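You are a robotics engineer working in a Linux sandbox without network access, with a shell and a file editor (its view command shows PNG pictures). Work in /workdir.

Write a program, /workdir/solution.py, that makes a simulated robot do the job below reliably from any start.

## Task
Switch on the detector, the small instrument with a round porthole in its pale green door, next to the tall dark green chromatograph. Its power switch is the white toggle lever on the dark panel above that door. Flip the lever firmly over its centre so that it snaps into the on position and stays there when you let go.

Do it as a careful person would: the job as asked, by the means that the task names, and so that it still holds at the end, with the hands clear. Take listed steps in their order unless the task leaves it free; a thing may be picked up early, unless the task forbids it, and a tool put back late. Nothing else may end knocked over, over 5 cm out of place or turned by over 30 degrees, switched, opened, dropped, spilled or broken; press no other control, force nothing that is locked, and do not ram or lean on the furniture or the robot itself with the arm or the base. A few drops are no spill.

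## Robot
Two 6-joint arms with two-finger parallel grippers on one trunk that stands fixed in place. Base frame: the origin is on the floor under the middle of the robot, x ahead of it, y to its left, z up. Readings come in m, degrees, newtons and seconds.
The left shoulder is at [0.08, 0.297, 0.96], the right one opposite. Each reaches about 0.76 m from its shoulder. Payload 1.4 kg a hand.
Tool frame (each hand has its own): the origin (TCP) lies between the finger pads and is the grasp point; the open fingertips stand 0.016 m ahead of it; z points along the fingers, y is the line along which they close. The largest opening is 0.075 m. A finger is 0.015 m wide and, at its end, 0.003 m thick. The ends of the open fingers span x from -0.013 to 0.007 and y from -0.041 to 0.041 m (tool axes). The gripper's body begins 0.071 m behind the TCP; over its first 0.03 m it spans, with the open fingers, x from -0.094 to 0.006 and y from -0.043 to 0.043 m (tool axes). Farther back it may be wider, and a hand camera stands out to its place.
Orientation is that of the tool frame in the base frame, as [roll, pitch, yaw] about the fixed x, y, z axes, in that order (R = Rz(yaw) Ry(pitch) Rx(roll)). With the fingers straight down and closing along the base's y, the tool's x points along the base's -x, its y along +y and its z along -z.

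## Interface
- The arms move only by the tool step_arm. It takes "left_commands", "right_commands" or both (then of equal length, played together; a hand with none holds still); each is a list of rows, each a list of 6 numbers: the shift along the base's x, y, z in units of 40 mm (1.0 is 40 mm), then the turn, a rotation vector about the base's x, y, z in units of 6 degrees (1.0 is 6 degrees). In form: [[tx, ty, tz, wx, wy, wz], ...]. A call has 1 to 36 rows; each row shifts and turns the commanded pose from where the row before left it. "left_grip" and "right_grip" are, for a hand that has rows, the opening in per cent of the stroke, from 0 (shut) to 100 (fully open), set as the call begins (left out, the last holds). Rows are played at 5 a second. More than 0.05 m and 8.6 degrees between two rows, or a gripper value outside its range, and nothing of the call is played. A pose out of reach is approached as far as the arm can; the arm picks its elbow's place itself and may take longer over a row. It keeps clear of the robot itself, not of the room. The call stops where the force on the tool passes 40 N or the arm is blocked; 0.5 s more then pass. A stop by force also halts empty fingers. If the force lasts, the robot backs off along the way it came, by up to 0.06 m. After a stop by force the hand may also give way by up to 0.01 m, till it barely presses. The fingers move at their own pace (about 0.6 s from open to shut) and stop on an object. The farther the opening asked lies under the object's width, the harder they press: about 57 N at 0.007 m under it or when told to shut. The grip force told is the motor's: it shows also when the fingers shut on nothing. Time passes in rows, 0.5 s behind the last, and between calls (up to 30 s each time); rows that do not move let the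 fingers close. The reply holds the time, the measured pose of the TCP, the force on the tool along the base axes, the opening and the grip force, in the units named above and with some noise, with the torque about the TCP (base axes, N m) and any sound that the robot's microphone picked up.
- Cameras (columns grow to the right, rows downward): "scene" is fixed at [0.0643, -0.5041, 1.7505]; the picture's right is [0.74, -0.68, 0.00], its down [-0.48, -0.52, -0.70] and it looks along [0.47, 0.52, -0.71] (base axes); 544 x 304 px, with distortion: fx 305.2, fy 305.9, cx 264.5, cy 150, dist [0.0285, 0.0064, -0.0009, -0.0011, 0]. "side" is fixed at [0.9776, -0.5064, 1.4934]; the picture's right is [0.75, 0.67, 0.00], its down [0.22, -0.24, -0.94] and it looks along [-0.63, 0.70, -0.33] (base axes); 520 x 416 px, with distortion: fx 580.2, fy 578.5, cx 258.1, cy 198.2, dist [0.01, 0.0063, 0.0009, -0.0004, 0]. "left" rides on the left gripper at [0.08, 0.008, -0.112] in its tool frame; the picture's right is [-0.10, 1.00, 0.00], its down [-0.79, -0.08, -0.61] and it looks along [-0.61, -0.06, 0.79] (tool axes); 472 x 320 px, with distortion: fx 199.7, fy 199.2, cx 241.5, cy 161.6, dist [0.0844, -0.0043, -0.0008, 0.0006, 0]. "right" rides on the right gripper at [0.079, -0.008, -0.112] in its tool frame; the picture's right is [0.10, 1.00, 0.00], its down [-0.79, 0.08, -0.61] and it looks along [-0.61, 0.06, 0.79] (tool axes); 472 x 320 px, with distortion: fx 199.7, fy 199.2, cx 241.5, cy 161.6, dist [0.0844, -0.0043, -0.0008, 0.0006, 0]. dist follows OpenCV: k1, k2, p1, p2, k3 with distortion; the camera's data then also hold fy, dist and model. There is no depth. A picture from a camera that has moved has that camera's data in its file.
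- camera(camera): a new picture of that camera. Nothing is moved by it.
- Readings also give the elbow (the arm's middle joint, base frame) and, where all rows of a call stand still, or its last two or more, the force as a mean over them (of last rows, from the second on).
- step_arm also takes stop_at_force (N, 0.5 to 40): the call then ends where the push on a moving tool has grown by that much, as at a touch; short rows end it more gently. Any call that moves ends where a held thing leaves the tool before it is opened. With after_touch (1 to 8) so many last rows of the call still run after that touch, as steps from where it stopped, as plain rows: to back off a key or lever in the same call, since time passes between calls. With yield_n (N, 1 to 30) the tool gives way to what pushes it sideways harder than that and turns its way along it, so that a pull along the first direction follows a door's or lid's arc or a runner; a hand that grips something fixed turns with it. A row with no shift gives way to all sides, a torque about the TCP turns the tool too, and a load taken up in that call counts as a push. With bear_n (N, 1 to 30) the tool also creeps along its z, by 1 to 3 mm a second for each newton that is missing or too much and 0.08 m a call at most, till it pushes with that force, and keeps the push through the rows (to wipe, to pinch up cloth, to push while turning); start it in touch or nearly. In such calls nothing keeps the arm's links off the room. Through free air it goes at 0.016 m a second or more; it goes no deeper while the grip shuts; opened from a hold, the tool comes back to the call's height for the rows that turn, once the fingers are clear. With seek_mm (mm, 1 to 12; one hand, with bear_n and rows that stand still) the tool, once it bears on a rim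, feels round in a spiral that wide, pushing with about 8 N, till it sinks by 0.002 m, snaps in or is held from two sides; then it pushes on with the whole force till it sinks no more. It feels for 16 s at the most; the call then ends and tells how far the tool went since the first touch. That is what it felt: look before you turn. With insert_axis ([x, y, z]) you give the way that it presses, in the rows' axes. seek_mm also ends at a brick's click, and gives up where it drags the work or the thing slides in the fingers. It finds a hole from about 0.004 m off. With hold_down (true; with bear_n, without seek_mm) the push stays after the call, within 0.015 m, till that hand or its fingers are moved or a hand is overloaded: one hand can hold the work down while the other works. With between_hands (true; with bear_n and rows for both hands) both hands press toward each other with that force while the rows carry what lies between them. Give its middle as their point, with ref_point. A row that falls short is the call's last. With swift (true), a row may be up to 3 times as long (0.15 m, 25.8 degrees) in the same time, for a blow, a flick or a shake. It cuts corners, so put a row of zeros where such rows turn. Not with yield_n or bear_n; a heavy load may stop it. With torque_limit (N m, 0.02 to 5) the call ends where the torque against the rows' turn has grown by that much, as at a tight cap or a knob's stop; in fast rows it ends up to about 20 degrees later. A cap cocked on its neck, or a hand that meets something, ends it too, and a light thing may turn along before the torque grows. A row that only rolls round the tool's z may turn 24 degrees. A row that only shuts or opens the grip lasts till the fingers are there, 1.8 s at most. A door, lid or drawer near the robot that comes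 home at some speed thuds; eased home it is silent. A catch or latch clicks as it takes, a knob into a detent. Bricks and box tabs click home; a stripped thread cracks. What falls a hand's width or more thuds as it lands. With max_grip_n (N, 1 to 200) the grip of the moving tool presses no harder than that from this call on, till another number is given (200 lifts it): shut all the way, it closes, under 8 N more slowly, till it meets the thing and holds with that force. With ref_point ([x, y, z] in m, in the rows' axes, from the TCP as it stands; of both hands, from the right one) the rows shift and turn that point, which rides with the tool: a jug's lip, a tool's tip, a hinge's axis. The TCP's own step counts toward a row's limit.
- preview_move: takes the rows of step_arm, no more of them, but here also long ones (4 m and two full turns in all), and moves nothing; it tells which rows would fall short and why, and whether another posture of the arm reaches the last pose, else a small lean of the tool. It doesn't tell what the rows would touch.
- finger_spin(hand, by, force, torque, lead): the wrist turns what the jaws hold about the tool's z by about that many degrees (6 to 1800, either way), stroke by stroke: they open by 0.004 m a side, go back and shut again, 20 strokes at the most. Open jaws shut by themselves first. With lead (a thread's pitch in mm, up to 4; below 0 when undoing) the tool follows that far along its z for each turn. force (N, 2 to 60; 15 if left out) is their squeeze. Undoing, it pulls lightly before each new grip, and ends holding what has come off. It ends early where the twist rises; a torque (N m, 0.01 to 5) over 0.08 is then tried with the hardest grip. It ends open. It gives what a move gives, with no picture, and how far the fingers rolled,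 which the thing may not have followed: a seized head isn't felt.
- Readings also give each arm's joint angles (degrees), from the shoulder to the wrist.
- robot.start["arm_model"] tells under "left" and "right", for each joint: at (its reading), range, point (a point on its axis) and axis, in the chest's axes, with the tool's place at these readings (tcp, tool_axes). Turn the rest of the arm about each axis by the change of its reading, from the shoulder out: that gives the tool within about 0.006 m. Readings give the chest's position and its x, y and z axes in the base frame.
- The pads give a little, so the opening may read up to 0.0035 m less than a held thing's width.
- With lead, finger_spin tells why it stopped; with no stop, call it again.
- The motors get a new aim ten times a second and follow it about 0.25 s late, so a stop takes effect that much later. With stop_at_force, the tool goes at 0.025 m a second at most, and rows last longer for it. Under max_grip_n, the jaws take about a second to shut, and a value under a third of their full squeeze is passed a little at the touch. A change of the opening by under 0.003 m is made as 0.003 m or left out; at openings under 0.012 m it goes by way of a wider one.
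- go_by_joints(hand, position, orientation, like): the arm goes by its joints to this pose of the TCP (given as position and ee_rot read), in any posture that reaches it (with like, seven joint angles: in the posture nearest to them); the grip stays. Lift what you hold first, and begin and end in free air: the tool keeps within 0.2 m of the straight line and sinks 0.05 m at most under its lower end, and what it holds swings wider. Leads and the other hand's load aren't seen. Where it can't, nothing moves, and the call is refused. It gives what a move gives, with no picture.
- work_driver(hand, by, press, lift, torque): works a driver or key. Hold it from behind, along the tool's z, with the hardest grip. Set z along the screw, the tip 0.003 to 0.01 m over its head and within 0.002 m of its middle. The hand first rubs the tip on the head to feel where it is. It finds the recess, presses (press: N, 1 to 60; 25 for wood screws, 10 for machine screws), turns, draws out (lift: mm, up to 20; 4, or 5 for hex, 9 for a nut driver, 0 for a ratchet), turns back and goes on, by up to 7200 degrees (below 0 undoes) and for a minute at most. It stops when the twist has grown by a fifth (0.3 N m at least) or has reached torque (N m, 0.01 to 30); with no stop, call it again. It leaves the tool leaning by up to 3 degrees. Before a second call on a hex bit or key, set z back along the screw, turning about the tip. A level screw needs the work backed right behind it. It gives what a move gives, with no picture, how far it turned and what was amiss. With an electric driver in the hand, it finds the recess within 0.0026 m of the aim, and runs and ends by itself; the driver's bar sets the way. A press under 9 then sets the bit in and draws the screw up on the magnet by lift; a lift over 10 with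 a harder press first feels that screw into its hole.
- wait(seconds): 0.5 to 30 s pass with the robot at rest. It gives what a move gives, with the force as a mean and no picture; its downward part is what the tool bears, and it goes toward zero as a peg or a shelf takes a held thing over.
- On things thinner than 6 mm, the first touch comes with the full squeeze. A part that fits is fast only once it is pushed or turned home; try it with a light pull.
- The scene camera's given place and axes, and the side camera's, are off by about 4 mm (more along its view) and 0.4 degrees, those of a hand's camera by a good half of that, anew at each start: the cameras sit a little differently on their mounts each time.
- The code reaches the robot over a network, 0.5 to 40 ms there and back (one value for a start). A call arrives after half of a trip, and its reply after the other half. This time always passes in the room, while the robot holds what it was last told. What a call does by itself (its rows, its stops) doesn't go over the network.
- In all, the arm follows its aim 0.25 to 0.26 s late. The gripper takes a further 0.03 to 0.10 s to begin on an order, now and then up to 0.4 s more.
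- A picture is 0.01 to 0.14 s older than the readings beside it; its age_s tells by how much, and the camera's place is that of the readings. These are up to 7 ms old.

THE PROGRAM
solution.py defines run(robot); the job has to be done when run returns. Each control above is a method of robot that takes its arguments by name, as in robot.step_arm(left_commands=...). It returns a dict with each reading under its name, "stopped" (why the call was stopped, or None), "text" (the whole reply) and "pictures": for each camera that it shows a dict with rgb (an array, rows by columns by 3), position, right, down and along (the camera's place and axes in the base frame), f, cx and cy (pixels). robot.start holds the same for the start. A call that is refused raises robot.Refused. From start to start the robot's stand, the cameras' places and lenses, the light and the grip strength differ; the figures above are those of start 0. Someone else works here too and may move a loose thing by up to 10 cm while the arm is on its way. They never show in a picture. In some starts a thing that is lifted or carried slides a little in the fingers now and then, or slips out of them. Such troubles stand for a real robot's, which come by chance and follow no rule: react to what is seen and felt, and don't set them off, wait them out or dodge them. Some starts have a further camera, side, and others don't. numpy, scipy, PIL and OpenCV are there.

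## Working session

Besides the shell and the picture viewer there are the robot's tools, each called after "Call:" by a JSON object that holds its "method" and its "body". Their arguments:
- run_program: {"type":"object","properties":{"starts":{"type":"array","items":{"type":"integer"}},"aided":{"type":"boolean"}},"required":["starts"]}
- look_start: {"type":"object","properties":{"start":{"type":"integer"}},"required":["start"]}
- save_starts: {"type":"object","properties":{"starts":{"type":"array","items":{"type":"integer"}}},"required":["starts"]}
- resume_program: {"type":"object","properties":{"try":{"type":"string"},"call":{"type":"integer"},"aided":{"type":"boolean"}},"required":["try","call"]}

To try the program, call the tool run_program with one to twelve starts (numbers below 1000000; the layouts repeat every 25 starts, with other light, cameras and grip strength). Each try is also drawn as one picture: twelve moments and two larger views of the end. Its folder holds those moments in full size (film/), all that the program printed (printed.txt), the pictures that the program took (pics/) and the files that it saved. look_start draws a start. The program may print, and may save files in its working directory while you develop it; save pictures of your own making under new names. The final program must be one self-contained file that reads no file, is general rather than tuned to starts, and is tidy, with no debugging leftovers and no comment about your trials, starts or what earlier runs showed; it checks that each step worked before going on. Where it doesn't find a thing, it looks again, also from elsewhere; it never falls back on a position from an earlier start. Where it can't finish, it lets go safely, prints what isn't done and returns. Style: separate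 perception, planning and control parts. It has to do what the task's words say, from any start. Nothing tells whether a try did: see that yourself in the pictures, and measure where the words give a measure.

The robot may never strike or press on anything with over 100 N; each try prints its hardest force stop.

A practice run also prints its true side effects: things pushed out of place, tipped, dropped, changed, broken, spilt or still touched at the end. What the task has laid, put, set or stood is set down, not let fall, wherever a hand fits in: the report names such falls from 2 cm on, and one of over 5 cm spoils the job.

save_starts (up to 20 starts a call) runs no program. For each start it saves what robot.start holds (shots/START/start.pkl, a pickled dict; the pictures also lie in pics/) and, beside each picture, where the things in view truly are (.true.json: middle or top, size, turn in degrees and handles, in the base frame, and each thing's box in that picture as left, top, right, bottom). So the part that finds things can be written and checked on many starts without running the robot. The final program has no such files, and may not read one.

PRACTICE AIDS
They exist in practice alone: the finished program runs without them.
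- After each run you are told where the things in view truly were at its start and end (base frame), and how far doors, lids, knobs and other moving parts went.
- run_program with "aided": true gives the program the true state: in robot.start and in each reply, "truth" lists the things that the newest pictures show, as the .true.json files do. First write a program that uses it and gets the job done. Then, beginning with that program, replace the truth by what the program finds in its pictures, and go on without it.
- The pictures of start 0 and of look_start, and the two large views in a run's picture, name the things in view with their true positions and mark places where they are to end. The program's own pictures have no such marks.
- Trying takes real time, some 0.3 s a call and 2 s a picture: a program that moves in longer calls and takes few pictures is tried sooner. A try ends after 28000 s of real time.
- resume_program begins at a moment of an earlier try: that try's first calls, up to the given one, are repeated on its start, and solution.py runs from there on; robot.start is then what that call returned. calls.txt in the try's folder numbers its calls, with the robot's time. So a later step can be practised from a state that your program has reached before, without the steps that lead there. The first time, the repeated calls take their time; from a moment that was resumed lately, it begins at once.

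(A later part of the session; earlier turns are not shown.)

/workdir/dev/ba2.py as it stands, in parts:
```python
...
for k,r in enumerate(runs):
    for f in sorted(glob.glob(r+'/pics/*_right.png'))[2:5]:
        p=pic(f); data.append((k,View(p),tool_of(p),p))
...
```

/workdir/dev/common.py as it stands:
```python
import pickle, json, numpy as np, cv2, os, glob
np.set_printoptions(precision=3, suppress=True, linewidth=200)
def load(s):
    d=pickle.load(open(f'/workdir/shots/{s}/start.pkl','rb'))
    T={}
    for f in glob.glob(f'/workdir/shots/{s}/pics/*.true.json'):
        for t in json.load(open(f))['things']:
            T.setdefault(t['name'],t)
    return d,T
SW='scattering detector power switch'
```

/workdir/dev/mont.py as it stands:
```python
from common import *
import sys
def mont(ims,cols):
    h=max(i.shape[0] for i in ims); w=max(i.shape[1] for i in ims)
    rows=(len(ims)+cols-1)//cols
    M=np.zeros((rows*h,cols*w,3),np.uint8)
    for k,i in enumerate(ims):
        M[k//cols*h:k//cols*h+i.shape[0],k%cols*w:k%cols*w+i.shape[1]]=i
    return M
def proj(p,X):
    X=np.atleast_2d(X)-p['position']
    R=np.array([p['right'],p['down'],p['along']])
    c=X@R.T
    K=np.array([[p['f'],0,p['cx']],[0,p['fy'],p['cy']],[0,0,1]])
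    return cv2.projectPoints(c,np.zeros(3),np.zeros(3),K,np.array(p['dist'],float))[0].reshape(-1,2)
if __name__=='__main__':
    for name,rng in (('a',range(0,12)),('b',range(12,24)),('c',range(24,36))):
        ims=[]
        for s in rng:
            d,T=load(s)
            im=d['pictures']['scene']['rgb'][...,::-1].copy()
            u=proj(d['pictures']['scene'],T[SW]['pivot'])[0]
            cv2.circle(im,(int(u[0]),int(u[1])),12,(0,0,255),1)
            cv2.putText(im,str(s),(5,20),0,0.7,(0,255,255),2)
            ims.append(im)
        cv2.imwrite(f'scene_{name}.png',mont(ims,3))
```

Call:
{"method": "run_program", "body": {"starts": [101,257,1032,4519,7783,12046,33360,58214,90427,123458,456795,876541]}}

```text
start 101: the program ran to its end; ended at 38 s after 24 calls; force stops 0; side effects: none; picture: runs/011_start101/film.png
truly, at the start (base frame, m): scattering detector power switch middle [0.62, 0.097, 1.181], turned to -0.0 degrees (shut 0.0, open 36.0); pump door middle [0.266, 0.458, 1.008], turned to 0.0 degrees (shut 0.0, open 110.0); column oven door middle [0.459, 0.264, 1.225], turned to 0.0 degrees (shut 0.0, open 95.0); autosampler door middle [0.283, 0.439, 1.256], turned to 0.0 degrees (shut 0.0, open 110.0); chromatograph power switch middle [0.177, 0.539, 0.885], turned to 36.0 degrees (shut 0.0, open 36.0); detector drain hose middle [0.476, 0.197, 0.706]; chromatograph drain hose middle [0.356, 0.246, 0.636]; instrument bench fourth drawer middle [0.558, 0.356, 0.692], slid to 0.0 (shut 0.0, open 0.38)
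truly, at the end (base frame, m): scattering detector power switch middle [0.62, 0.097, 1.189], turned to 36.0 degrees (shut 0.0, open 36.0); pump door middle [0.266, 0.458, 1.008], turned to 0.0 degrees (shut 0.0, open 110.0); column oven door middle [0.459, 0.264, 1.225], turned to 0.0 degrees (shut 0.0, open 95.0); scattering detector heat key middle [0.712, 0.019, 1.18], slid to -0.0 (shut 0.0, open 0.002); autosampler door middle [0.283, 0.439, 1.256], turned to 0.0 degrees (shut 0.0, open 110.0); scattering detector gas key middle [0.747, -0.017, 1.18], slid to -0.0 (shut 0.0, open 0.002); scattering detector door middle [0.713, 0.035, 0.985], turned to 0.0 degrees (shut 0.0, open 100.0); scattering detector zero key middle [0.782, -0.052, 1.18], slid to -0.0 (shut 0.0, open 0.002); chromatograph power switch middle [0.177, 0.539, 0.885], turned to 36.0 degrees (shut 0.0, open 36.0); detector drain hose middle [0.476, 0.197, 0.706]
truly, parts that move: scattering detector power switch turns from 0 (shut) to 36 (open) degrees: -0 at the start, -0 to 36 on the way, 36 at the end; pump door turns from 0 (shut) to 110 (open) degrees: 0 at the start, 0 to 0 on the way, 0 at the end; column oven door turns from 0 (shut) to 95 (open) degrees: 0 at the start, 0 to 0 on the way, 0 at the end; autosampler door turns from 0 (shut) to 110 (open) degrees: 0 at the start, 0 to 0 on the way, 0 at the end; chromatograph power switch turns from 0 (shut) to 36 (open) degrees: 36 at the start, 36 to 36 on the way, 36 at the end; instrument bench fourth drawer slides from 0 (shut) to 380 (open) mm: 0 at the start, 0 to 0 on the way, 0 at the end; scattering detector gas key slides from 0 (shut) to 2 (open) mm: -0 at the start, -0 to -0 on the way, -0 at the end; scattering detector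 heat key slides from 0 (shut) to 2 (open) mm: -0 at the start, -0 to -0 on the way, -0 at the end
The detector is switched on.

start 257: the program ran to its end; ended at 38 s after 24 calls; force stops 0; side effects: none; picture: runs/011_start257/film.png
truly, at the start (base frame, m): scattering detector power switch middle [0.62, 0.097, 1.181], turned to -0.0 degrees (shut 0.0, open 36.0); detector drain hose middle [0.476, 0.197, 0.706]; chromatograph drain hose middle [0.358, 0.247, 0.633]; pump door middle [0.266, 0.458, 1.008], turned to -0.0 degrees (shut 0.0, open 110.0); instrument bench fourth drawer middle [0.558, 0.356, 0.692], slid to 0.0 (shut 0.0, open 0.38); column oven door middle [0.459, 0.264, 1.225], turned to -0.0 degrees (shut 0.0, open 95.0); autosampler door middle [0.283, 0.439, 1.256], turned to 0.0 degrees (shut 0.0, open 110.0)
truly, at the end (base frame, m): scattering detector power switch middle [0.62, 0.097, 1.189], turned to 36.0 degrees (shut 0.0, open 36.0); pump door middle [0.266, 0.458, 1.008], turned to -0.0 degrees (shut 0.0, open 110.0); chromatograph drain hose middle [0.356, 0.246, 0.635]; scattering detector heat key middle [0.712, 0.019, 1.18], slid to -0.0 (shut 0.0, open 0.002); detector drain hose middle [0.476, 0.197, 0.706]; scattering detector gas key middle [0.747, -0.017, 1.18], slid to -0.0 (shut 0.0, open 0.002); scattering detector door middle [0.713, 0.035, 0.985], turned to 0.0 degrees (shut 0.0, open 100.0); scattering detector zero key middle [0.782, -0.052, 1.18], slid to -0.0 (shut 0.0, open 0.002); column oven door middle [0.459, 0.264, 1.225], turned to -0.0 degrees (shut 0.0, open 95.0); instrument bench fourth drawer middle [0.558, 0.356, 0.692], slid to 0.0 (shut 0.0, open 0.38); autosampler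 door middle [0.283, 0.439, 1.256], turned to 0.0 degrees (shut 0.0, open 110.0)
truly, parts that move: scattering detector power switch turns from 0 (shut) to 36 (open) degrees: -0 at the start, -0 to 36 on the way, 36 at the end; pump door turns from 0 (shut) to 110 (open) degrees: -0 at the start, -0 to -0 on the way, -0 at the end; instrument bench fourth drawer slides from 0 (shut) to 380 (open) mm: 0 at the start, 0 to 0 on the way, 0 at the end; column oven door turns from 0 (shut) to 95 (open) degrees: -0 at the start, -0 to -0 on the way, -0 at the end; autosampler door turns from 0 (shut) to 110 (open) degrees: 0 at the start, 0 to 0 on the way, 0 at the end; scattering detector gas key slides from 0 (shut) to 2 (open) mm: -0 at the start, -0 to -0 on the way, -0 at the end; scattering detector heat key slides from 0 (shut) to 2 (open) mm: -0 at the start, -0 to -0 on the way, -0 at the end; scattering detector zero key slides from 0 (shut) to 2 (open) mm: -0 at the start, -0 to -0 on the way, -0 at the end
The detector is switched on.

start 1032: the program ran to its end; ended at 41 s after 26 calls; force stops 0; side effects: none; picture: runs/011_start1032/film.png
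truly, at the start (base frame, m): scattering detector power switch middle [0.62, 0.097, 1.181], turned to -0.0 degrees (shut 0.0, open 36.0); detector drain hose middle [0.476, 0.197, 0.706]; chromatograph drain hose middle [0.359, 0.245, 0.633]; pump door middle [0.266, 0.458, 1.008], turned to 0.0 degrees (shut 0.0, open 110.0); instrument bench fourth drawer middle [0.558, 0.356, 0.692], slid to 0.0 (shut 0.0, open 0.38); column oven door middle [0.459, 0.264, 1.225], turned to -0.0 degrees (shut 0.0, open 95.0); autosampler door middle [0.283, 0.439, 1.256], turned to 0.0 degrees (shut 0.0, open 110.0)
truly, at the end (base frame, m): scattering detector power switch middle [0.62, 0.097, 1.189], turned to 36.0 degrees (shut 0.0, open 36.0); pump door middle [0.266, 0.458, 1.008], turned to 0.0 degrees (shut 0.0, open 110.0); detector drain hose middle [0.476, 0.197, 0.706]; chromatograph drain hose middle [0.355, 0.247, 0.635]; scattering detector heat key middle [0.712, 0.019, 1.18], slid to -0.0 (shut 0.0, open 0.002); scattering detector gas key middle [0.747, -0.017, 1.18], slid to -0.0 (shut 0.0, open 0.002); scattering detector door middle [0.713, 0.035, 0.985], turned to 0.0 degrees (shut 0.0, open 100.0); scattering detector zero key middle [0.782, -0.052, 1.18], slid to -0.0 (shut 0.0, open 0.002); column oven door middle [0.459, 0.264, 1.225], turned to -0.0 degrees (shut 0.0, open 95.0); instrument bench fourth drawer middle [0.558, 0.356, 0.692], slid to 0.0 (shut 0.0, open 0.38); autosampler door middle [0.283, 0.439, 1.256], turned to 0.0 degrees (shut 0.0, open 110.0)
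truly, parts that move: scattering detector power switch turns from 0 (shut) to 36 (open) degrees: -0 at the start, -0 to 36 on the way, 36 at the end; pump door turns from 0 (shut) to 110 (open) degrees: 0 at the start, 0 to 0 on the way, 0 at the end; instrument bench fourth drawer slides from 0 (shut) to 380 (open) mm: 0 at the start, 0 to 0 on the way, 0 at the end; column oven door turns from 0 (shut) to 95 (open) degrees: -0 at the start, -0 to -0 on the way, -0 at the end; autosampler door turns from 0 (shut) to 110 (open) degrees: 0 at the start, 0 to 0 on the way, 0 at the end; scattering detector gas key slides from 0 (shut) to 2 (open) mm: -0 at the start, -0 to -0 on the way, -0 at the end; scattering detector heat key slides from 0 (shut) to 2 (open) mm: -0 at the start, -0 to -0 on the way, -0 at the end; scattering detector zero key slides from 0 (shut) to 2 (open) mm: -0 at the start, -0 to -0 on the way, -0 at the end
The detector is switched on.

start 4519: the program ran to its end; ended at 38 s after 24 calls; force stops 0; side effects: none; picture: runs/011_start4519/film.png
truly, at the start (base frame, m): scattering detector power switch middle [0.656, 0.062, 1.181], turned to -0.0 degrees (shut 0.0, open 36.0); pump door middle [0.301, 0.422, 1.008], turned to -0.0 degrees (shut 0.0, open 110.0); chromatograph drain hose middle [0.391, 0.211, 0.636]; detector drain hose middle [0.511, 0.162, 0.706]; instrument bench fourth drawer middle [0.593, 0.32, 0.692], slid to 0.0 (shut 0.0, open 0.38); column oven door middle [0.495, 0.229, 1.225], turned to 0.0 degrees (shut 0.0, open 95.0); instrument bench third drawer middle [0.282, 0.632, 0.692], slid to 0.0 (shut 0.0, open 0.38); autosampler door middle [0.318, 0.404, 1.256], turned to 0.0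 degrees (shut 0.0, open 110.0)
truly, at the end (base frame, m): scattering detector power switch middle [0.656, 0.062, 1.189], turned to 36.0 degrees (shut 0.0, open 36.0); pump door middle [0.301, 0.422, 1.008], turned to -0.0 degrees (shut 0.0, open 110.0); scattering detector heat key middle [0.747, -0.017, 1.18], slid to -0.0 (shut 0.0, open 0.002); chromatograph drain hose middle [0.391, 0.211, 0.636]; scattering detector gas key middle [0.782, -0.052, 1.18], slid to -0.0 (shut 0.0, open 0.002); detector drain hose middle [0.511, 0.162, 0.706]; scattering detector zero key middle [0.818, -0.087, 1.18], slid to -0.0 (shut 0.0, open 0.002); column oven door middle [0.495, 0.229, 1.225], turned to 0.0 degrees (shut 0.0, open 95.0); scattering detector door middle [0.748, -0.001, 0.985], turned to 0.0 degrees (shut 0.0, open 100.0); autosampler door middle [0.318, 0.404, 1.256], turned to 0.0 degrees (shut 0.0, open 110.0); instrument bench fourth drawer middle [0.593, 0.32, 0.692], slid to 0.0 (shut 0.0, open 0.38)
truly, parts that move: scattering detector power switch turns from 0 (shut) to 36 (open) degrees: -0 at the start, -0 to 36 on the way, 36 at the end; pump door turns from 0 (shut) to 110 (open) degrees: -0 at the start, -0 to -0 on the way, -0 at the end; instrument bench fourth drawer slides from 0 (shut) to 380 (open) mm: 0 at the start, 0 to 0 on the way, 0 at the end; column oven door turns from 0 (shut) to 95 (open) degrees: 0 at the start, 0 to 0 on the way, 0 at the end; instrument bench third drawer slides from 0 (shut) to 380 (open) mm: 0 at the start, 0 to 0 on the way, 0 at the end; autosampler door turns from 0 (shut) to 110 (open) degrees: 0 at the start, 0 to 0 on the way, 0 at the end; scattering detector heat key slides from 0 (shut) to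 2 (open) mm: -0 at the start, -0 to -0 on the way, -0 at the end; scattering detector gas key slides from 0 (shut) to 2 (open) mm: -0 at the start, -0 to -0 on the way, -0 at the end
The detector is switched on.

start 7783: the program ran to its end; ended at 38 s after 24 calls; force stops 0; side effects: none; picture: runs/011_start7783/film.png
truly, at the start (base frame, m): scattering detector power switch middle [0.656, 0.062, 1.181], turned to -0.0 degrees (shut 0.0, open 36.0); pump door middle [0.301, 0.422, 1.008], turned to -0.0 degrees (shut 0.0, open 110.0); chromatograph drain hose middle [0.391, 0.211, 0.636]; detector drain hose middle [0.511, 0.162, 0.706]; instrument bench fourth drawer middle [0.593, 0.32, 0.692], slid to 0.0 (shut 0.0, open 0.38); column oven door middle [0.495, 0.229, 1.225], turned to -0.0 degrees (shut 0.0, open 95.0); instrument bench third drawer middle [0.282, 0.632, 0.692], slid to 0.0 (shut 0.0, open 0.38); autosampler door middle [0.318, 0.404, 1.256], turned to 0.0 degrees (shut 0.0, open 110.0)
truly, at the end (base frame, m): scattering detector power switch middle [0.656, 0.062, 1.189], turned to 36.0 degrees (shut 0.0, open 36.0); pump door middle [0.301, 0.422, 1.008], turned to -0.0 degrees (shut 0.0, open 110.0); scattering detector heat key middle [0.747, -0.017, 1.18], slid to -0.0 (shut 0.0, open 0.002); chromatograph drain hose middle [0.391, 0.211, 0.636]; scattering detector gas key middle [0.782, -0.052, 1.18], slid to -0.0 (shut 0.0, open 0.002); detector drain hose middle [0.511, 0.162, 0.706]; scattering detector door middle [0.748, -0.001, 0.985], turned to 0.0 degrees (shut 0.0, open 100.0); scattering detector zero key middle [0.818, -0.087, 1.18], slid to -0.0 (shut 0.0, open 0.002); column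 oven door middle [0.495, 0.229, 1.225], turned to -0.0 degrees (shut 0.0, open 95.0); autosampler door middle [0.318, 0.404, 1.256], turned to 0.0 degrees (shut 0.0, open 110.0); instrument bench fourth drawer middle [0.593, 0.32, 0.692], slid to 0.0 (shut 0.0, open 0.38)
truly, parts that move: scattering detector power switch turns from 0 (shut) to 36 (open) degrees: -0 at the start, -0 to 36 on the way, 36 at the end; pump door turns from 0 (shut) to 110 (open) degrees: -0 at the start, -0 to -0 on the way, -0 at the end; instrument bench fourth drawer slides from 0 (shut) to 380 (open) mm: 0 at the start, 0 to 0 on the way, 0 at the end; column oven door turns from 0 (shut) to 95 (open) degrees: -0 at the start, -0 to -0 on the way, -0 at the end; instrument bench third drawer slides from 0 (shut) to 380 (open) mm: 0 at the start, 0 to 0 on the way, 0 at the end; autosampler door turns from 0 (shut) to 110 (open) degrees: 0 at the start, 0 to 0 on the way, 0 at the end; scattering detector heat key slides from 0 (shut) to 2 (open) mm: -0 at the start, -0 to -0 on the way, -0 at the end; scattering detector gas key slides from 0 (shut) to 2 (open) mm: -0 at the start, -0 to -0 on the way, -0 at the end
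The detector is switched on.

start 12046: the program ran to its end; ended at 37 s after 24 calls; force stops 0; side effects: none; picture: runs/011_start12046/film.png
truly, at the start (base frame, m): scattering detector power switch middle [0.656, 0.062, 1.181], turned to -0.0 degrees (shut 0.0, open 36.0); pump door middle [0.301, 0.422, 1.008], turned to 0.0 degrees (shut 0.0, open 110.0); chromatograph drain hose middle [0.391, 0.211, 0.636]; detector drain hose middle [0.511, 0.162, 0.706]; instrument bench fourth drawer middle [0.593, 0.32, 0.692], slid to 0.0 (shut 0.0, open 0.38); column oven door middle [0.495, 0.229, 1.225], turned to 0.0 degrees (shut 0.0, open 95.0); autosampler door middle [0.318, 0.404, 1.256], turned to 0.0 degrees (shut 0.0, open 110.0); instrument bench third drawer middle [0.282, 0.632, 0.692], slid to 0.0 (shut 0.0, open 0.38)
truly, at the end (base frame, m): scattering detector power switch middle [0.656, 0.062, 1.189], turned to 36.0 degrees (shut 0.0, open 36.0); pump door middle [0.301, 0.422, 1.008], turned to 0.0 degrees (shut 0.0, open 110.0); scattering detector heat key middle [0.747, -0.017, 1.18], slid to -0.0 (shut 0.0, open 0.002); chromatograph drain hose middle [0.391, 0.211, 0.636]; scattering detector gas key middle [0.782, -0.052, 1.18], slid to -0.0 (shut 0.0, open 0.002); detector drain hose middle [0.511, 0.162, 0.706]; scattering detector door middle [0.748, -0.001, 0.985], turned to 0.0 degrees (shut 0.0, open 100.0); scattering detector zero key middle [0.818, -0.087, 1.18], slid to -0.0 (shut 0.0, open 0.002); column oven door middle [0.495, 0.229, 1.225], turned to 0.0 degrees (shut 0.0, open 95.0); autosampler door middle [0.318, 0.404, 1.256], turned to 0.0 degrees (shut 0.0, open 110.0); instrument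 bench fourth drawer middle [0.593, 0.32, 0.692], slid to 0.0 (shut 0.0, open 0.38)
truly, parts that move: scattering detector power switch turns from 0 (shut) to 36 (open) degrees: -0 at the start, -0 to 36 on the way, 36 at the end; pump door turns from 0 (shut) to 110 (open) degrees: 0 at the start, 0 to 0 on the way, 0 at the end; instrument bench fourth drawer slides from 0 (shut) to 380 (open) mm: 0 at the start, 0 to 0 on the way, 0 at the end; column oven door turns from 0 (shut) to 95 (open) degrees: 0 at the start, 0 to 0 on the way, 0 at the end; autosampler door turns from 0 (shut) to 110 (open) degrees: 0 at the start, 0 to 0 on the way, 0 at the end; instrument bench third drawer slides from 0 (shut) to 380 (open) mm: 0 at the start, 0 to 0 on the way, 0 at the end; scattering detector heat key slides from 0 (shut) to 2 (open) mm: -0 at the start, -0 to -0 on the way, -0 at the end; scattering detector gas key slides from 0 (shut) to 2 (open) mm: -0 at the start, -0 to -0 on the way, -0 at the end
The detector is switched on.

start 33360: the program ran to its end; ended at 38 s after 24 calls; force stops 0; side effects: none; picture: runs/011_start33360/film.png
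truly, at the start (base frame, m): scattering detector power switch middle [0.62, 0.097, 1.181], turned to -0.0 degrees (shut 0.0, open 36.0); pump door middle [0.266, 0.458, 1.008], turned to 0.0 degrees (shut 0.0, open 110.0); column oven door middle [0.459, 0.264, 1.225], turned to 0.0 degrees (shut 0.0, open 95.0); autosampler door middle [0.283, 0.439, 1.256], turned to 0.0 degrees (shut 0.0, open 110.0); detector drain hose middle [0.476, 0.197, 0.706]; chromatograph drain hose middle [0.356, 0.246, 0.636]; instrument bench fourth drawer middle [0.558, 0.356, 0.692], slid to 0.0 (shut 0.0, open 0.38)
truly, at the end (base frame, m): scattering detector power switch middle [0.62, 0.097, 1.189], turned to 36.0 degrees (shut 0.0, open 36.0); pump door middle [0.266, 0.458, 1.008], turned to 0.0 degrees (shut 0.0, open 110.0); column oven door middle [0.459, 0.264, 1.225], turned to 0.0 degrees (shut 0.0, open 95.0); scattering detector heat key middle [0.712, 0.019, 1.18], slid to -0.0 (shut 0.0, open 0.002); autosampler door middle [0.283, 0.439, 1.256], turned to 0.0 degrees (shut 0.0, open 110.0); scattering detector gas key middle [0.747, -0.017, 1.18], slid to -0.0 (shut 0.0, open 0.002); scattering detector door middle [0.713, 0.035, 0.985], turned to 0.0 degrees (shut 0.0, open 100.0); scattering detector zero key middle [0.782, -0.052, 1.18], slid to -0.0 (shut 0.0, open 0.002); detector drain hose middle [0.476, 0.197, 0.706]
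truly, parts that move: scattering detector power switch turns from 0 (shut) to 36 (open) degrees: -0 at the start, -0 to 36 on the way, 36 at the end; pump door turns from 0 (shut) to 110 (open) degrees: 0 at the start, 0 to 0 on the way, 0 at the end; column oven door turns from 0 (shut) to 95 (open) degrees: 0 at the start, 0 to 0 on the way, 0 at the end; autosampler door turns from 0 (shut) to 110 (open) degrees: 0 at the start, 0 to 0 on the way, 0 at the end; instrument bench fourth drawer slides from 0 (shut) to 380 (open) mm: 0 at the start, 0 to 0 on the way, 0 at the end; scattering detector gas key slides from 0 (shut) to 2 (open) mm: -0 at the start, -0 to -0 on the way, -0 at the end; scattering detector heat key slides from 0 (shut) to 2 (open) mm: -0 at the start, -0 to -0 on the way, -0 at the end; scattering detector zero key slides from 0 (shut) to 2 (open) mm: -0 at the start, -0 to -0 on the way, -0 at the end
The detector is switched on.

start 58214: the program ran to its end; ended at 37 s after 24 calls; force stops 0; side effects: none; picture: runs/011_start58214/film.png
truly, at the start (base frame, m): scattering detector power switch middle [0.656, 0.062, 1.181], turned to -0.0 degrees (shut 0.0, open 36.0); pump door middle [0.301, 0.422, 1.008], turned to -0.0 degrees (shut 0.0, open 110.0); chromatograph drain hose middle [0.391, 0.211, 0.636]; detector drain hose middle [0.511, 0.162, 0.706]; instrument bench fourth drawer middle [0.593, 0.32, 0.692], slid to 0.0 (shut 0.0, open 0.38); column oven door middle [0.495, 0.229, 1.225], turned to 0.0 degrees (shut 0.0, open 95.0); instrument bench third drawer middle [0.282, 0.632, 0.692], slid to 0.0 (shut 0.0, open 0.38); autosampler door middle [0.318, 0.404, 1.256], turned to 0.0 degrees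 (shut 0.0, open 110.0)
truly, at the end (base frame, m): scattering detector power switch middle [0.656, 0.062, 1.189], turned to 36.0 degrees (shut 0.0, open 36.0); pump door middle [0.301, 0.422, 1.008], turned to -0.0 degrees (shut 0.0, open 110.0); scattering detector heat key middle [0.747, -0.017, 1.18], slid to -0.0 (shut 0.0, open 0.002); chromatograph drain hose middle [0.391, 0.211, 0.636]; scattering detector gas key middle [0.782, -0.052, 1.18], slid to -0.0 (shut 0.0, open 0.002); detector drain hose middle [0.511, 0.162, 0.706]; scattering detector door middle [0.748, -0.001, 0.985], turned to 0.0 degrees (shut 0.0, open 100.0); scattering detector zero key middle [0.818, -0.087, 1.18], slid to -0.0 (shut 0.0, open 0.002); column oven door middle [0.495, 0.229, 1.225], turned to 0.0 degrees (shut 0.0, open 95.0); instrument bench fourth drawer middle [0.593, 0.32, 0.692], slid to 0.0 (shut 0.0, open 0.38); autosampler door middle [0.318, 0.404, 1.256], turned to 0.0 degrees (shut 0.0, open 110.0)
truly, parts that move: scattering detector power switch turns from 0 (shut) to 36 (open) degrees: -0 at the start, -0 to 36 on the way, 36 at the end; pump door turns from 0 (shut) to 110 (open) degrees: -0 at the start, -0 to -0 on the way, -0 at the end; instrument bench fourth drawer slides from 0 (shut) to 380 (open) mm: 0 at the start, 0 to 0 on the way, 0 at the end; column oven door turns from 0 (shut) to 95 (open) degrees: 0 at the start, 0 to 0 on the way, 0 at the end; instrument bench third drawer slides from 0 (shut) to 380 (open) mm: 0 at the start, 0 to 0 on the way, 0 at the end; autosampler door turns from 0 (shut) to 110 (open) degrees: 0 at the start, 0 to 0 on the way, 0 at the end; scattering detector heat key slides from 0 (shut) to 2 (open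) mm: -0 at the start, -0 to -0 on the way, -0 at the end; scattering detector gas key slides from 0 (shut) to 2 (open) mm: -0 at the start, -0 to -0 on the way, -0 at the end
The detector is switched on.

start 90427: the program ran to its end; ended at 38 s after 24 calls; force stops 0; side effects: none; picture: runs/011_start90427/film.png
truly, at the start (base frame, m): scattering detector power switch middle [0.656, 0.062, 1.181], turned to -0.0 degrees (shut 0.0, open 36.0); pump door middle [0.301, 0.422, 1.008], turned to 0.0 degrees (shut 0.0, open 110.0); autosampler door middle [0.318, 0.404, 1.256], turned to 0.0 degrees (shut 0.0, open 110.0); column oven door middle [0.495, 0.229, 1.225], turned to 0.0 degrees (shut 0.0, open 95.0); detector drain hose middle [0.511, 0.162, 0.706]; chromatograph drain hose middle [0.391, 0.211, 0.636]
truly, at the end (base frame, m): scattering detector power switch middle [0.656, 0.062, 1.189], turned to 36.0 degrees (shut 0.0, open 36.0); pump door middle [0.301, 0.422, 1.008], turned to 0.0 degrees (shut 0.0, open 110.0); autosampler door middle [0.318, 0.404, 1.256], turned to 0.0 degrees (shut 0.0, open 110.0); column oven door middle [0.495, 0.229, 1.225], turned to 0.0 degrees (shut 0.0, open 95.0); scattering detector heat key middle [0.747, -0.017, 1.18], slid to -0.0 (shut 0.0, open 0.002); scattering detector gas key middle [0.782, -0.052, 1.18], slid to -0.0 (shut 0.0, open 0.002); scattering detector zero key middle [0.818, -0.087, 1.18], slid to -0.0 (shut 0.0, open 0.002); scattering detector door middle [0.748, -0.001, 0.985], turned to 0.0 degrees (shut 0.0, open 100.0); ultraviolet detector door middle [0.301, 0.422, 1.464], turned to 0.0 degrees (shut 0.0, open 110.0)
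truly, parts that move: scattering detector power switch turns from 0 (shut) to 36 (open) degrees: -0 at the start, -0 to 36 on the way, 36 at the end; pump door turns from 0 (shut) to 110 (open) degrees: 0 at the start, 0 to 0 on the way, 0 at the end; autosampler door turns from 0 (shut) to 110 (open) degrees: 0 at the start, 0 to 0 on the way, 0 at the end; column oven door turns from 0 (shut) to 95 (open) degrees: 0 at the start, 0 to 0 on the way, 0 at the end; ultraviolet detector door turns from 0 (shut) to 110 (open) degrees: 0 at the start, 0 to 0 on the way, 0 at the end; scattering detector heat key slides from 0 (shut) to 2 (open) mm: -0 at the start, -0 to -0 on the way, -0 at the end; scattering detector gas key slides from 0 (shut) to 2 (open) mm: -0 at the start, -0 to -0 on the way, -0 at the end; scattering detector zero key slides from 0 (shut) to 2 (open) mm: -0 at the start, -0 to -0 on the way, -0 at the end
The detector is switched on.

start 123458: the program ran to its end; ended at 40 s after 26 calls; force stops 0; side effects: none; picture: runs/011_start123458/film.png
truly, at the start (base frame, m): scattering detector power switch middle [0.656, 0.062, 1.181], turned to -0.0 degrees (shut 0.0, open 36.0); pump door middle [0.301, 0.422, 1.008], turned to -0.0 degrees (shut 0.0, open 110.0); chromatograph drain hose middle [0.391, 0.211, 0.636]; detector drain hose middle [0.511, 0.162, 0.706]; chromatograph power switch middle [0.213, 0.504, 0.885], turned to 36.0 degrees (shut 0.0, open 36.0); instrument bench fourth drawer middle [0.593, 0.32, 0.692], slid to 0.0 (shut 0.0, open 0.38); column oven door middle [0.495, 0.229, 1.225], turned to 0.0 degrees (shut 0.0, open 95.0); instrument bench third drawer middle [0.282, 0.632, 0.692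], slid to 0.0 (shut 0.0, open 0.38); autosampler door middle [0.318, 0.404, 1.256], turned to 0.0 degrees (shut 0.0, open 110.0)
truly, at the end (base frame, m): scattering detector power switch middle [0.656, 0.062, 1.189], turned to 36.0 degrees (shut 0.0, open 36.0); pump door middle [0.301, 0.422, 1.008], turned to -0.0 degrees (shut 0.0, open 110.0); scattering detector heat key middle [0.747, -0.017, 1.18], slid to -0.0 (shut 0.0, open 0.002); chromatograph drain hose middle [0.391, 0.211, 0.636]; chromatograph power switch middle [0.213, 0.504, 0.885], turned to 36.0 degrees (shut 0.0, open 36.0); scattering detector gas key middle [0.782, -0.052, 1.18], slid to -0.0 (shut 0.0, open 0.002); detector drain hose middle [0.511, 0.162, 0.706]; scattering detector door middle [0.748, -0.001, 0.985], turned to 0.0 degrees (shut 0.0, open 100.0); column oven door middle [0.495, 0.229, 1.225], turned to 0.0 degrees (shut 0.0, open 95.0); scattering detector zero key middle [0.818, -0.087, 1.18], slid to -0.0 (shut 0.0, open 0.002); instrument bench fourth drawer middle [0.593, 0.32, 0.692], slid to 0.0 (shut 0.0, open 0.38); autosampler door middle [0.318, 0.404, 1.256], turned to 0.0 degrees (shut 0.0, open 110.0)
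truly, parts that move: scattering detector power switch turns from 0 (shut) to 36 (open) degrees: -0 at the start, -0 to 36 on the way, 36 at the end; pump door turns from 0 (shut) to 110 (open) degrees: -0 at the start, -0 to -0 on the way, -0 at the end; chromatograph power switch turns from 0 (shut) to 36 (open) degrees: 36 at the start, 36 to 36 on the way, 36 at the end; instrument bench fourth drawer slides from 0 (shut) to 380 (open) mm: 0 at the start, 0 to 0 on the way, 0 at the end; column oven door turns from 0 (shut) to 95 (open) degrees: 0 at the start, 0 to 0 on the way, 0 at the end; instrument bench third drawer slides from 0 (shut) to 380 (open) mm: 0 at the start, 0 to 0 on the way, 0 at the end; autosampler door turns from 0 (shut) to 110 (open) degrees: 0 at the start, 0 to 0 on the way, 0 at the end; scattering detector heat key slides from 0 (shut) to 2 (open) mm: -0 at the start, -0 to -0 on the way, -0 at the end
The detector is switched on.

start 456795: the program ran to its end; ended at 41 s after 26 calls; force stops 0; side effects: none; picture: runs/011_start456795/film.png
truly, at the start (base frame, m): scattering detector power switch middle [0.656, 0.062, 1.181], turned to -0.0 degrees (shut 0.0, open 36.0); pump door middle [0.301, 0.422, 1.008], turned to 0.0 degrees (shut 0.0, open 110.0); chromatograph drain hose middle [0.391, 0.211, 0.636]; detector drain hose middle [0.511, 0.162, 0.706]; instrument bench fourth drawer middle [0.593, 0.32, 0.692], slid to 0.0 (shut 0.0, open 0.38); column oven door middle [0.495, 0.229, 1.225], turned to 0.0 degrees (shut 0.0, open 95.0); autosampler door middle [0.318, 0.404, 1.256], turned to 0.0 degrees (shut 0.0, open 110.0); instrument bench third drawer middle [0.282, 0.632, 0.692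], slid to 0.0 (shut 0.0, open 0.38)
truly, at the end (base frame, m): scattering detector power switch middle [0.656, 0.062, 1.189], turned to 36.0 degrees (shut 0.0, open 36.0); pump door middle [0.301, 0.422, 1.008], turned to 0.0 degrees (shut 0.0, open 110.0); scattering detector heat key middle [0.747, -0.017, 1.18], slid to -0.0 (shut 0.0, open 0.002); chromatograph drain hose middle [0.391, 0.211, 0.636]; scattering detector gas key middle [0.782, -0.052, 1.18], slid to -0.0 (shut 0.0, open 0.002); detector drain hose middle [0.511, 0.162, 0.706]; scattering detector zero key middle [0.818, -0.087, 1.18], slid to -0.0 (shut 0.0, open 0.002); scattering detector door middle [0.748, -0.001, 0.985], turned to 0.0 degrees (shut 0.0, open 100.0); column oven door middle [0.495, 0.229, 1.225], turned to 0.0 degrees (shut 0.0, open 95.0); autosampler door middle [0.318, 0.404, 1.256], turned to 0.0 degrees (shut 0.0, open 110.0); instrument bench fourth drawer middle [0.593, 0.32, 0.692], slid to 0.0 (shut 0.0, open 0.38)
truly, parts that move: scattering detector power switch turns from 0 (shut) to 36 (open) degrees: -0 at the start, -0 to 36 on the way, 36 at the end; pump door turns from 0 (shut) to 110 (open) degrees: 0 at the start, 0 to 0 on the way, 0 at the end; instrument bench fourth drawer slides from 0 (shut) to 380 (open) mm: 0 at the start, 0 to 0 on the way, 0 at the end; column oven door turns from 0 (shut) to 95 (open) degrees: 0 at the start, 0 to 0 on the way, 0 at the end; autosampler door turns from 0 (shut) to 110 (open) degrees: 0 at the start, 0 to 0 on the way, 0 at the end; instrument bench third drawer slides from 0 (shut) to 380 (open) mm: 0 at the start, 0 to 0 on the way, 0 at the end; scattering detector heat key slides from 0 (shut) to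 2 (open) mm: -0 at the start, -0 to -0 on the way, -0 at the end; scattering detector gas key slides from 0 (shut) to 2 (open) mm: -0 at the start, -0 to -0 on the way, -0 at the end
The detector is switched on.

start 876541: the program ran to its end; ended at 38 s after 24 calls; force stops 0; side effects: none; picture: runs/011_start876541/film.png
truly, at the start (base frame, m): scattering detector power switch middle [0.656, 0.062, 1.181], turned to -0.0 degrees (shut 0.0, open 36.0); pump door middle [0.301, 0.422, 1.008], turned to 0.0 degrees (shut 0.0, open 110.0); chromatograph drain hose middle [0.391, 0.211, 0.636]; detector drain hose middle [0.511, 0.162, 0.706]; instrument bench fourth drawer middle [0.593, 0.32, 0.692], slid to 0.0 (shut 0.0, open 0.38); column oven door middle [0.495, 0.229, 1.225], turned to 0.0 degrees (shut 0.0, open 95.0); autosampler door middle [0.318, 0.404, 1.256], turned to 0.0 degrees (shut 0.0, open 110.0); instrument bench third drawer middle [0.282, 0.632, 0.692], slid to 0.0 (shut 0.0, open 0.38)
truly, at the end (base frame, m): scattering detector power switch middle [0.656, 0.062, 1.189], turned to 36.0 degrees (shut 0.0, open 36.0); pump door middle [0.301, 0.422, 1.008], turned to 0.0 degrees (shut 0.0, open 110.0); scattering detector heat key middle [0.747, -0.017, 1.18], slid to -0.0 (shut 0.0, open 0.002); chromatograph drain hose middle [0.391, 0.211, 0.636]; scattering detector gas key middle [0.782, -0.052, 1.18], slid to -0.0 (shut 0.0, open 0.002); detector drain hose middle [0.511, 0.162, 0.706]; scattering detector zero key middle [0.818, -0.087, 1.18], slid to -0.0 (shut 0.0, open 0.002); scattering detector door middle [0.748, -0.001, 0.985], turned to 0.0 degrees (shut 0.0, open 100.0); column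 oven door middle [0.495, 0.229, 1.225], turned to 0.0 degrees (shut 0.0, open 95.0); autosampler door middle [0.318, 0.404, 1.256], turned to 0.0 degrees (shut 0.0, open 110.0); instrument bench fourth drawer middle [0.593, 0.32, 0.692], slid to 0.0 (shut 0.0, open 0.38)
truly, parts that move: scattering detector power switch turns from 0 (shut) to 36 (open) degrees: -0 at the start, -0 to 36 on the way, 36 at the end; pump door turns from 0 (shut) to 110 (open) degrees: 0 at the start, 0 to 0 on the way, 0 at the end; instrument bench fourth drawer slides from 0 (shut) to 380 (open) mm: 0 at the start, 0 to 0 on the way, 0 at the end; column oven door turns from 0 (shut) to 95 (open) degrees: 0 at the start, 0 to 0 on the way, 0 at the end; autosampler door turns from 0 (shut) to 110 (open) degrees: 0 at the start, 0 to 0 on the way, 0 at the end; instrument bench third drawer slides from 0 (shut) to 380 (open) mm: 0 at the start, 0 to 0 on the way, 0 at the end; scattering detector heat key slides from 0 (shut) to 2 (open) mm: -0 at the start, -0 to -0 on the way, -0 at the end; scattering detector gas key slides from 0 (shut) to 2 (open) mm: -0 at the start, -0 to -0 on the way, -0 at the end
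The detector is switched on.
```

```bash
cd /workdir/dev; python3 - <<'E'
from common import *
from mont import mont, proj
import solution_path if False else None
E
python3 - <<'E'
import sys; sys.path.insert(0,'/workdir')
from common import *
from mont import mont
import solution as S
print({s:load(s)[1][SW]['pivot'][0] for s in range(25)})
ims=[]
for r in sorted(glob.glob('/workdir/runs/011_*')):
    fs=sorted(glob.glob(r+'/pics/*_right.png'))
    pair=[]
    for f in (fs[4],fs[-1]):
        im=cv2.imread(f)[70:210,170:310]
        pair.append(cv2.resize(np.rot90(im,-1).copy(),None,fx=1.9,fy=1.9,interpolation=cv2.INTER_CUBIC))
    im=np.hstack(pair); cv2.putText(im,r.split('start')[1]+' before | after',(5,20),0,0.6,(0,255,255),2); ims.append(im)
cv2.imwrite('final_m.png',mont(ims,3))
E
```

```text
{0: 0.699, 1: 0.628, 2: 0.664, 3: 0.699, 4: 0.628, 5: 0.664, 6: 0.699, 7: 0.628, 8: 0.664, 9: 0.699, 10: 0.628, 11: 0.664, 12: 0.699, 13: 0.628, 14: 0.664, 15: 0.664, 16: 0.664, 17: 0.664, 18: 0.664, 19: 0.664, 20: 0.664, 21: 0.664, 22: 0.664, 23: 0.664, 24: 0.664}  File "<stdin>", line 3
    import solution_path if False else None
                         ^^
SyntaxError: invalid syntax
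```

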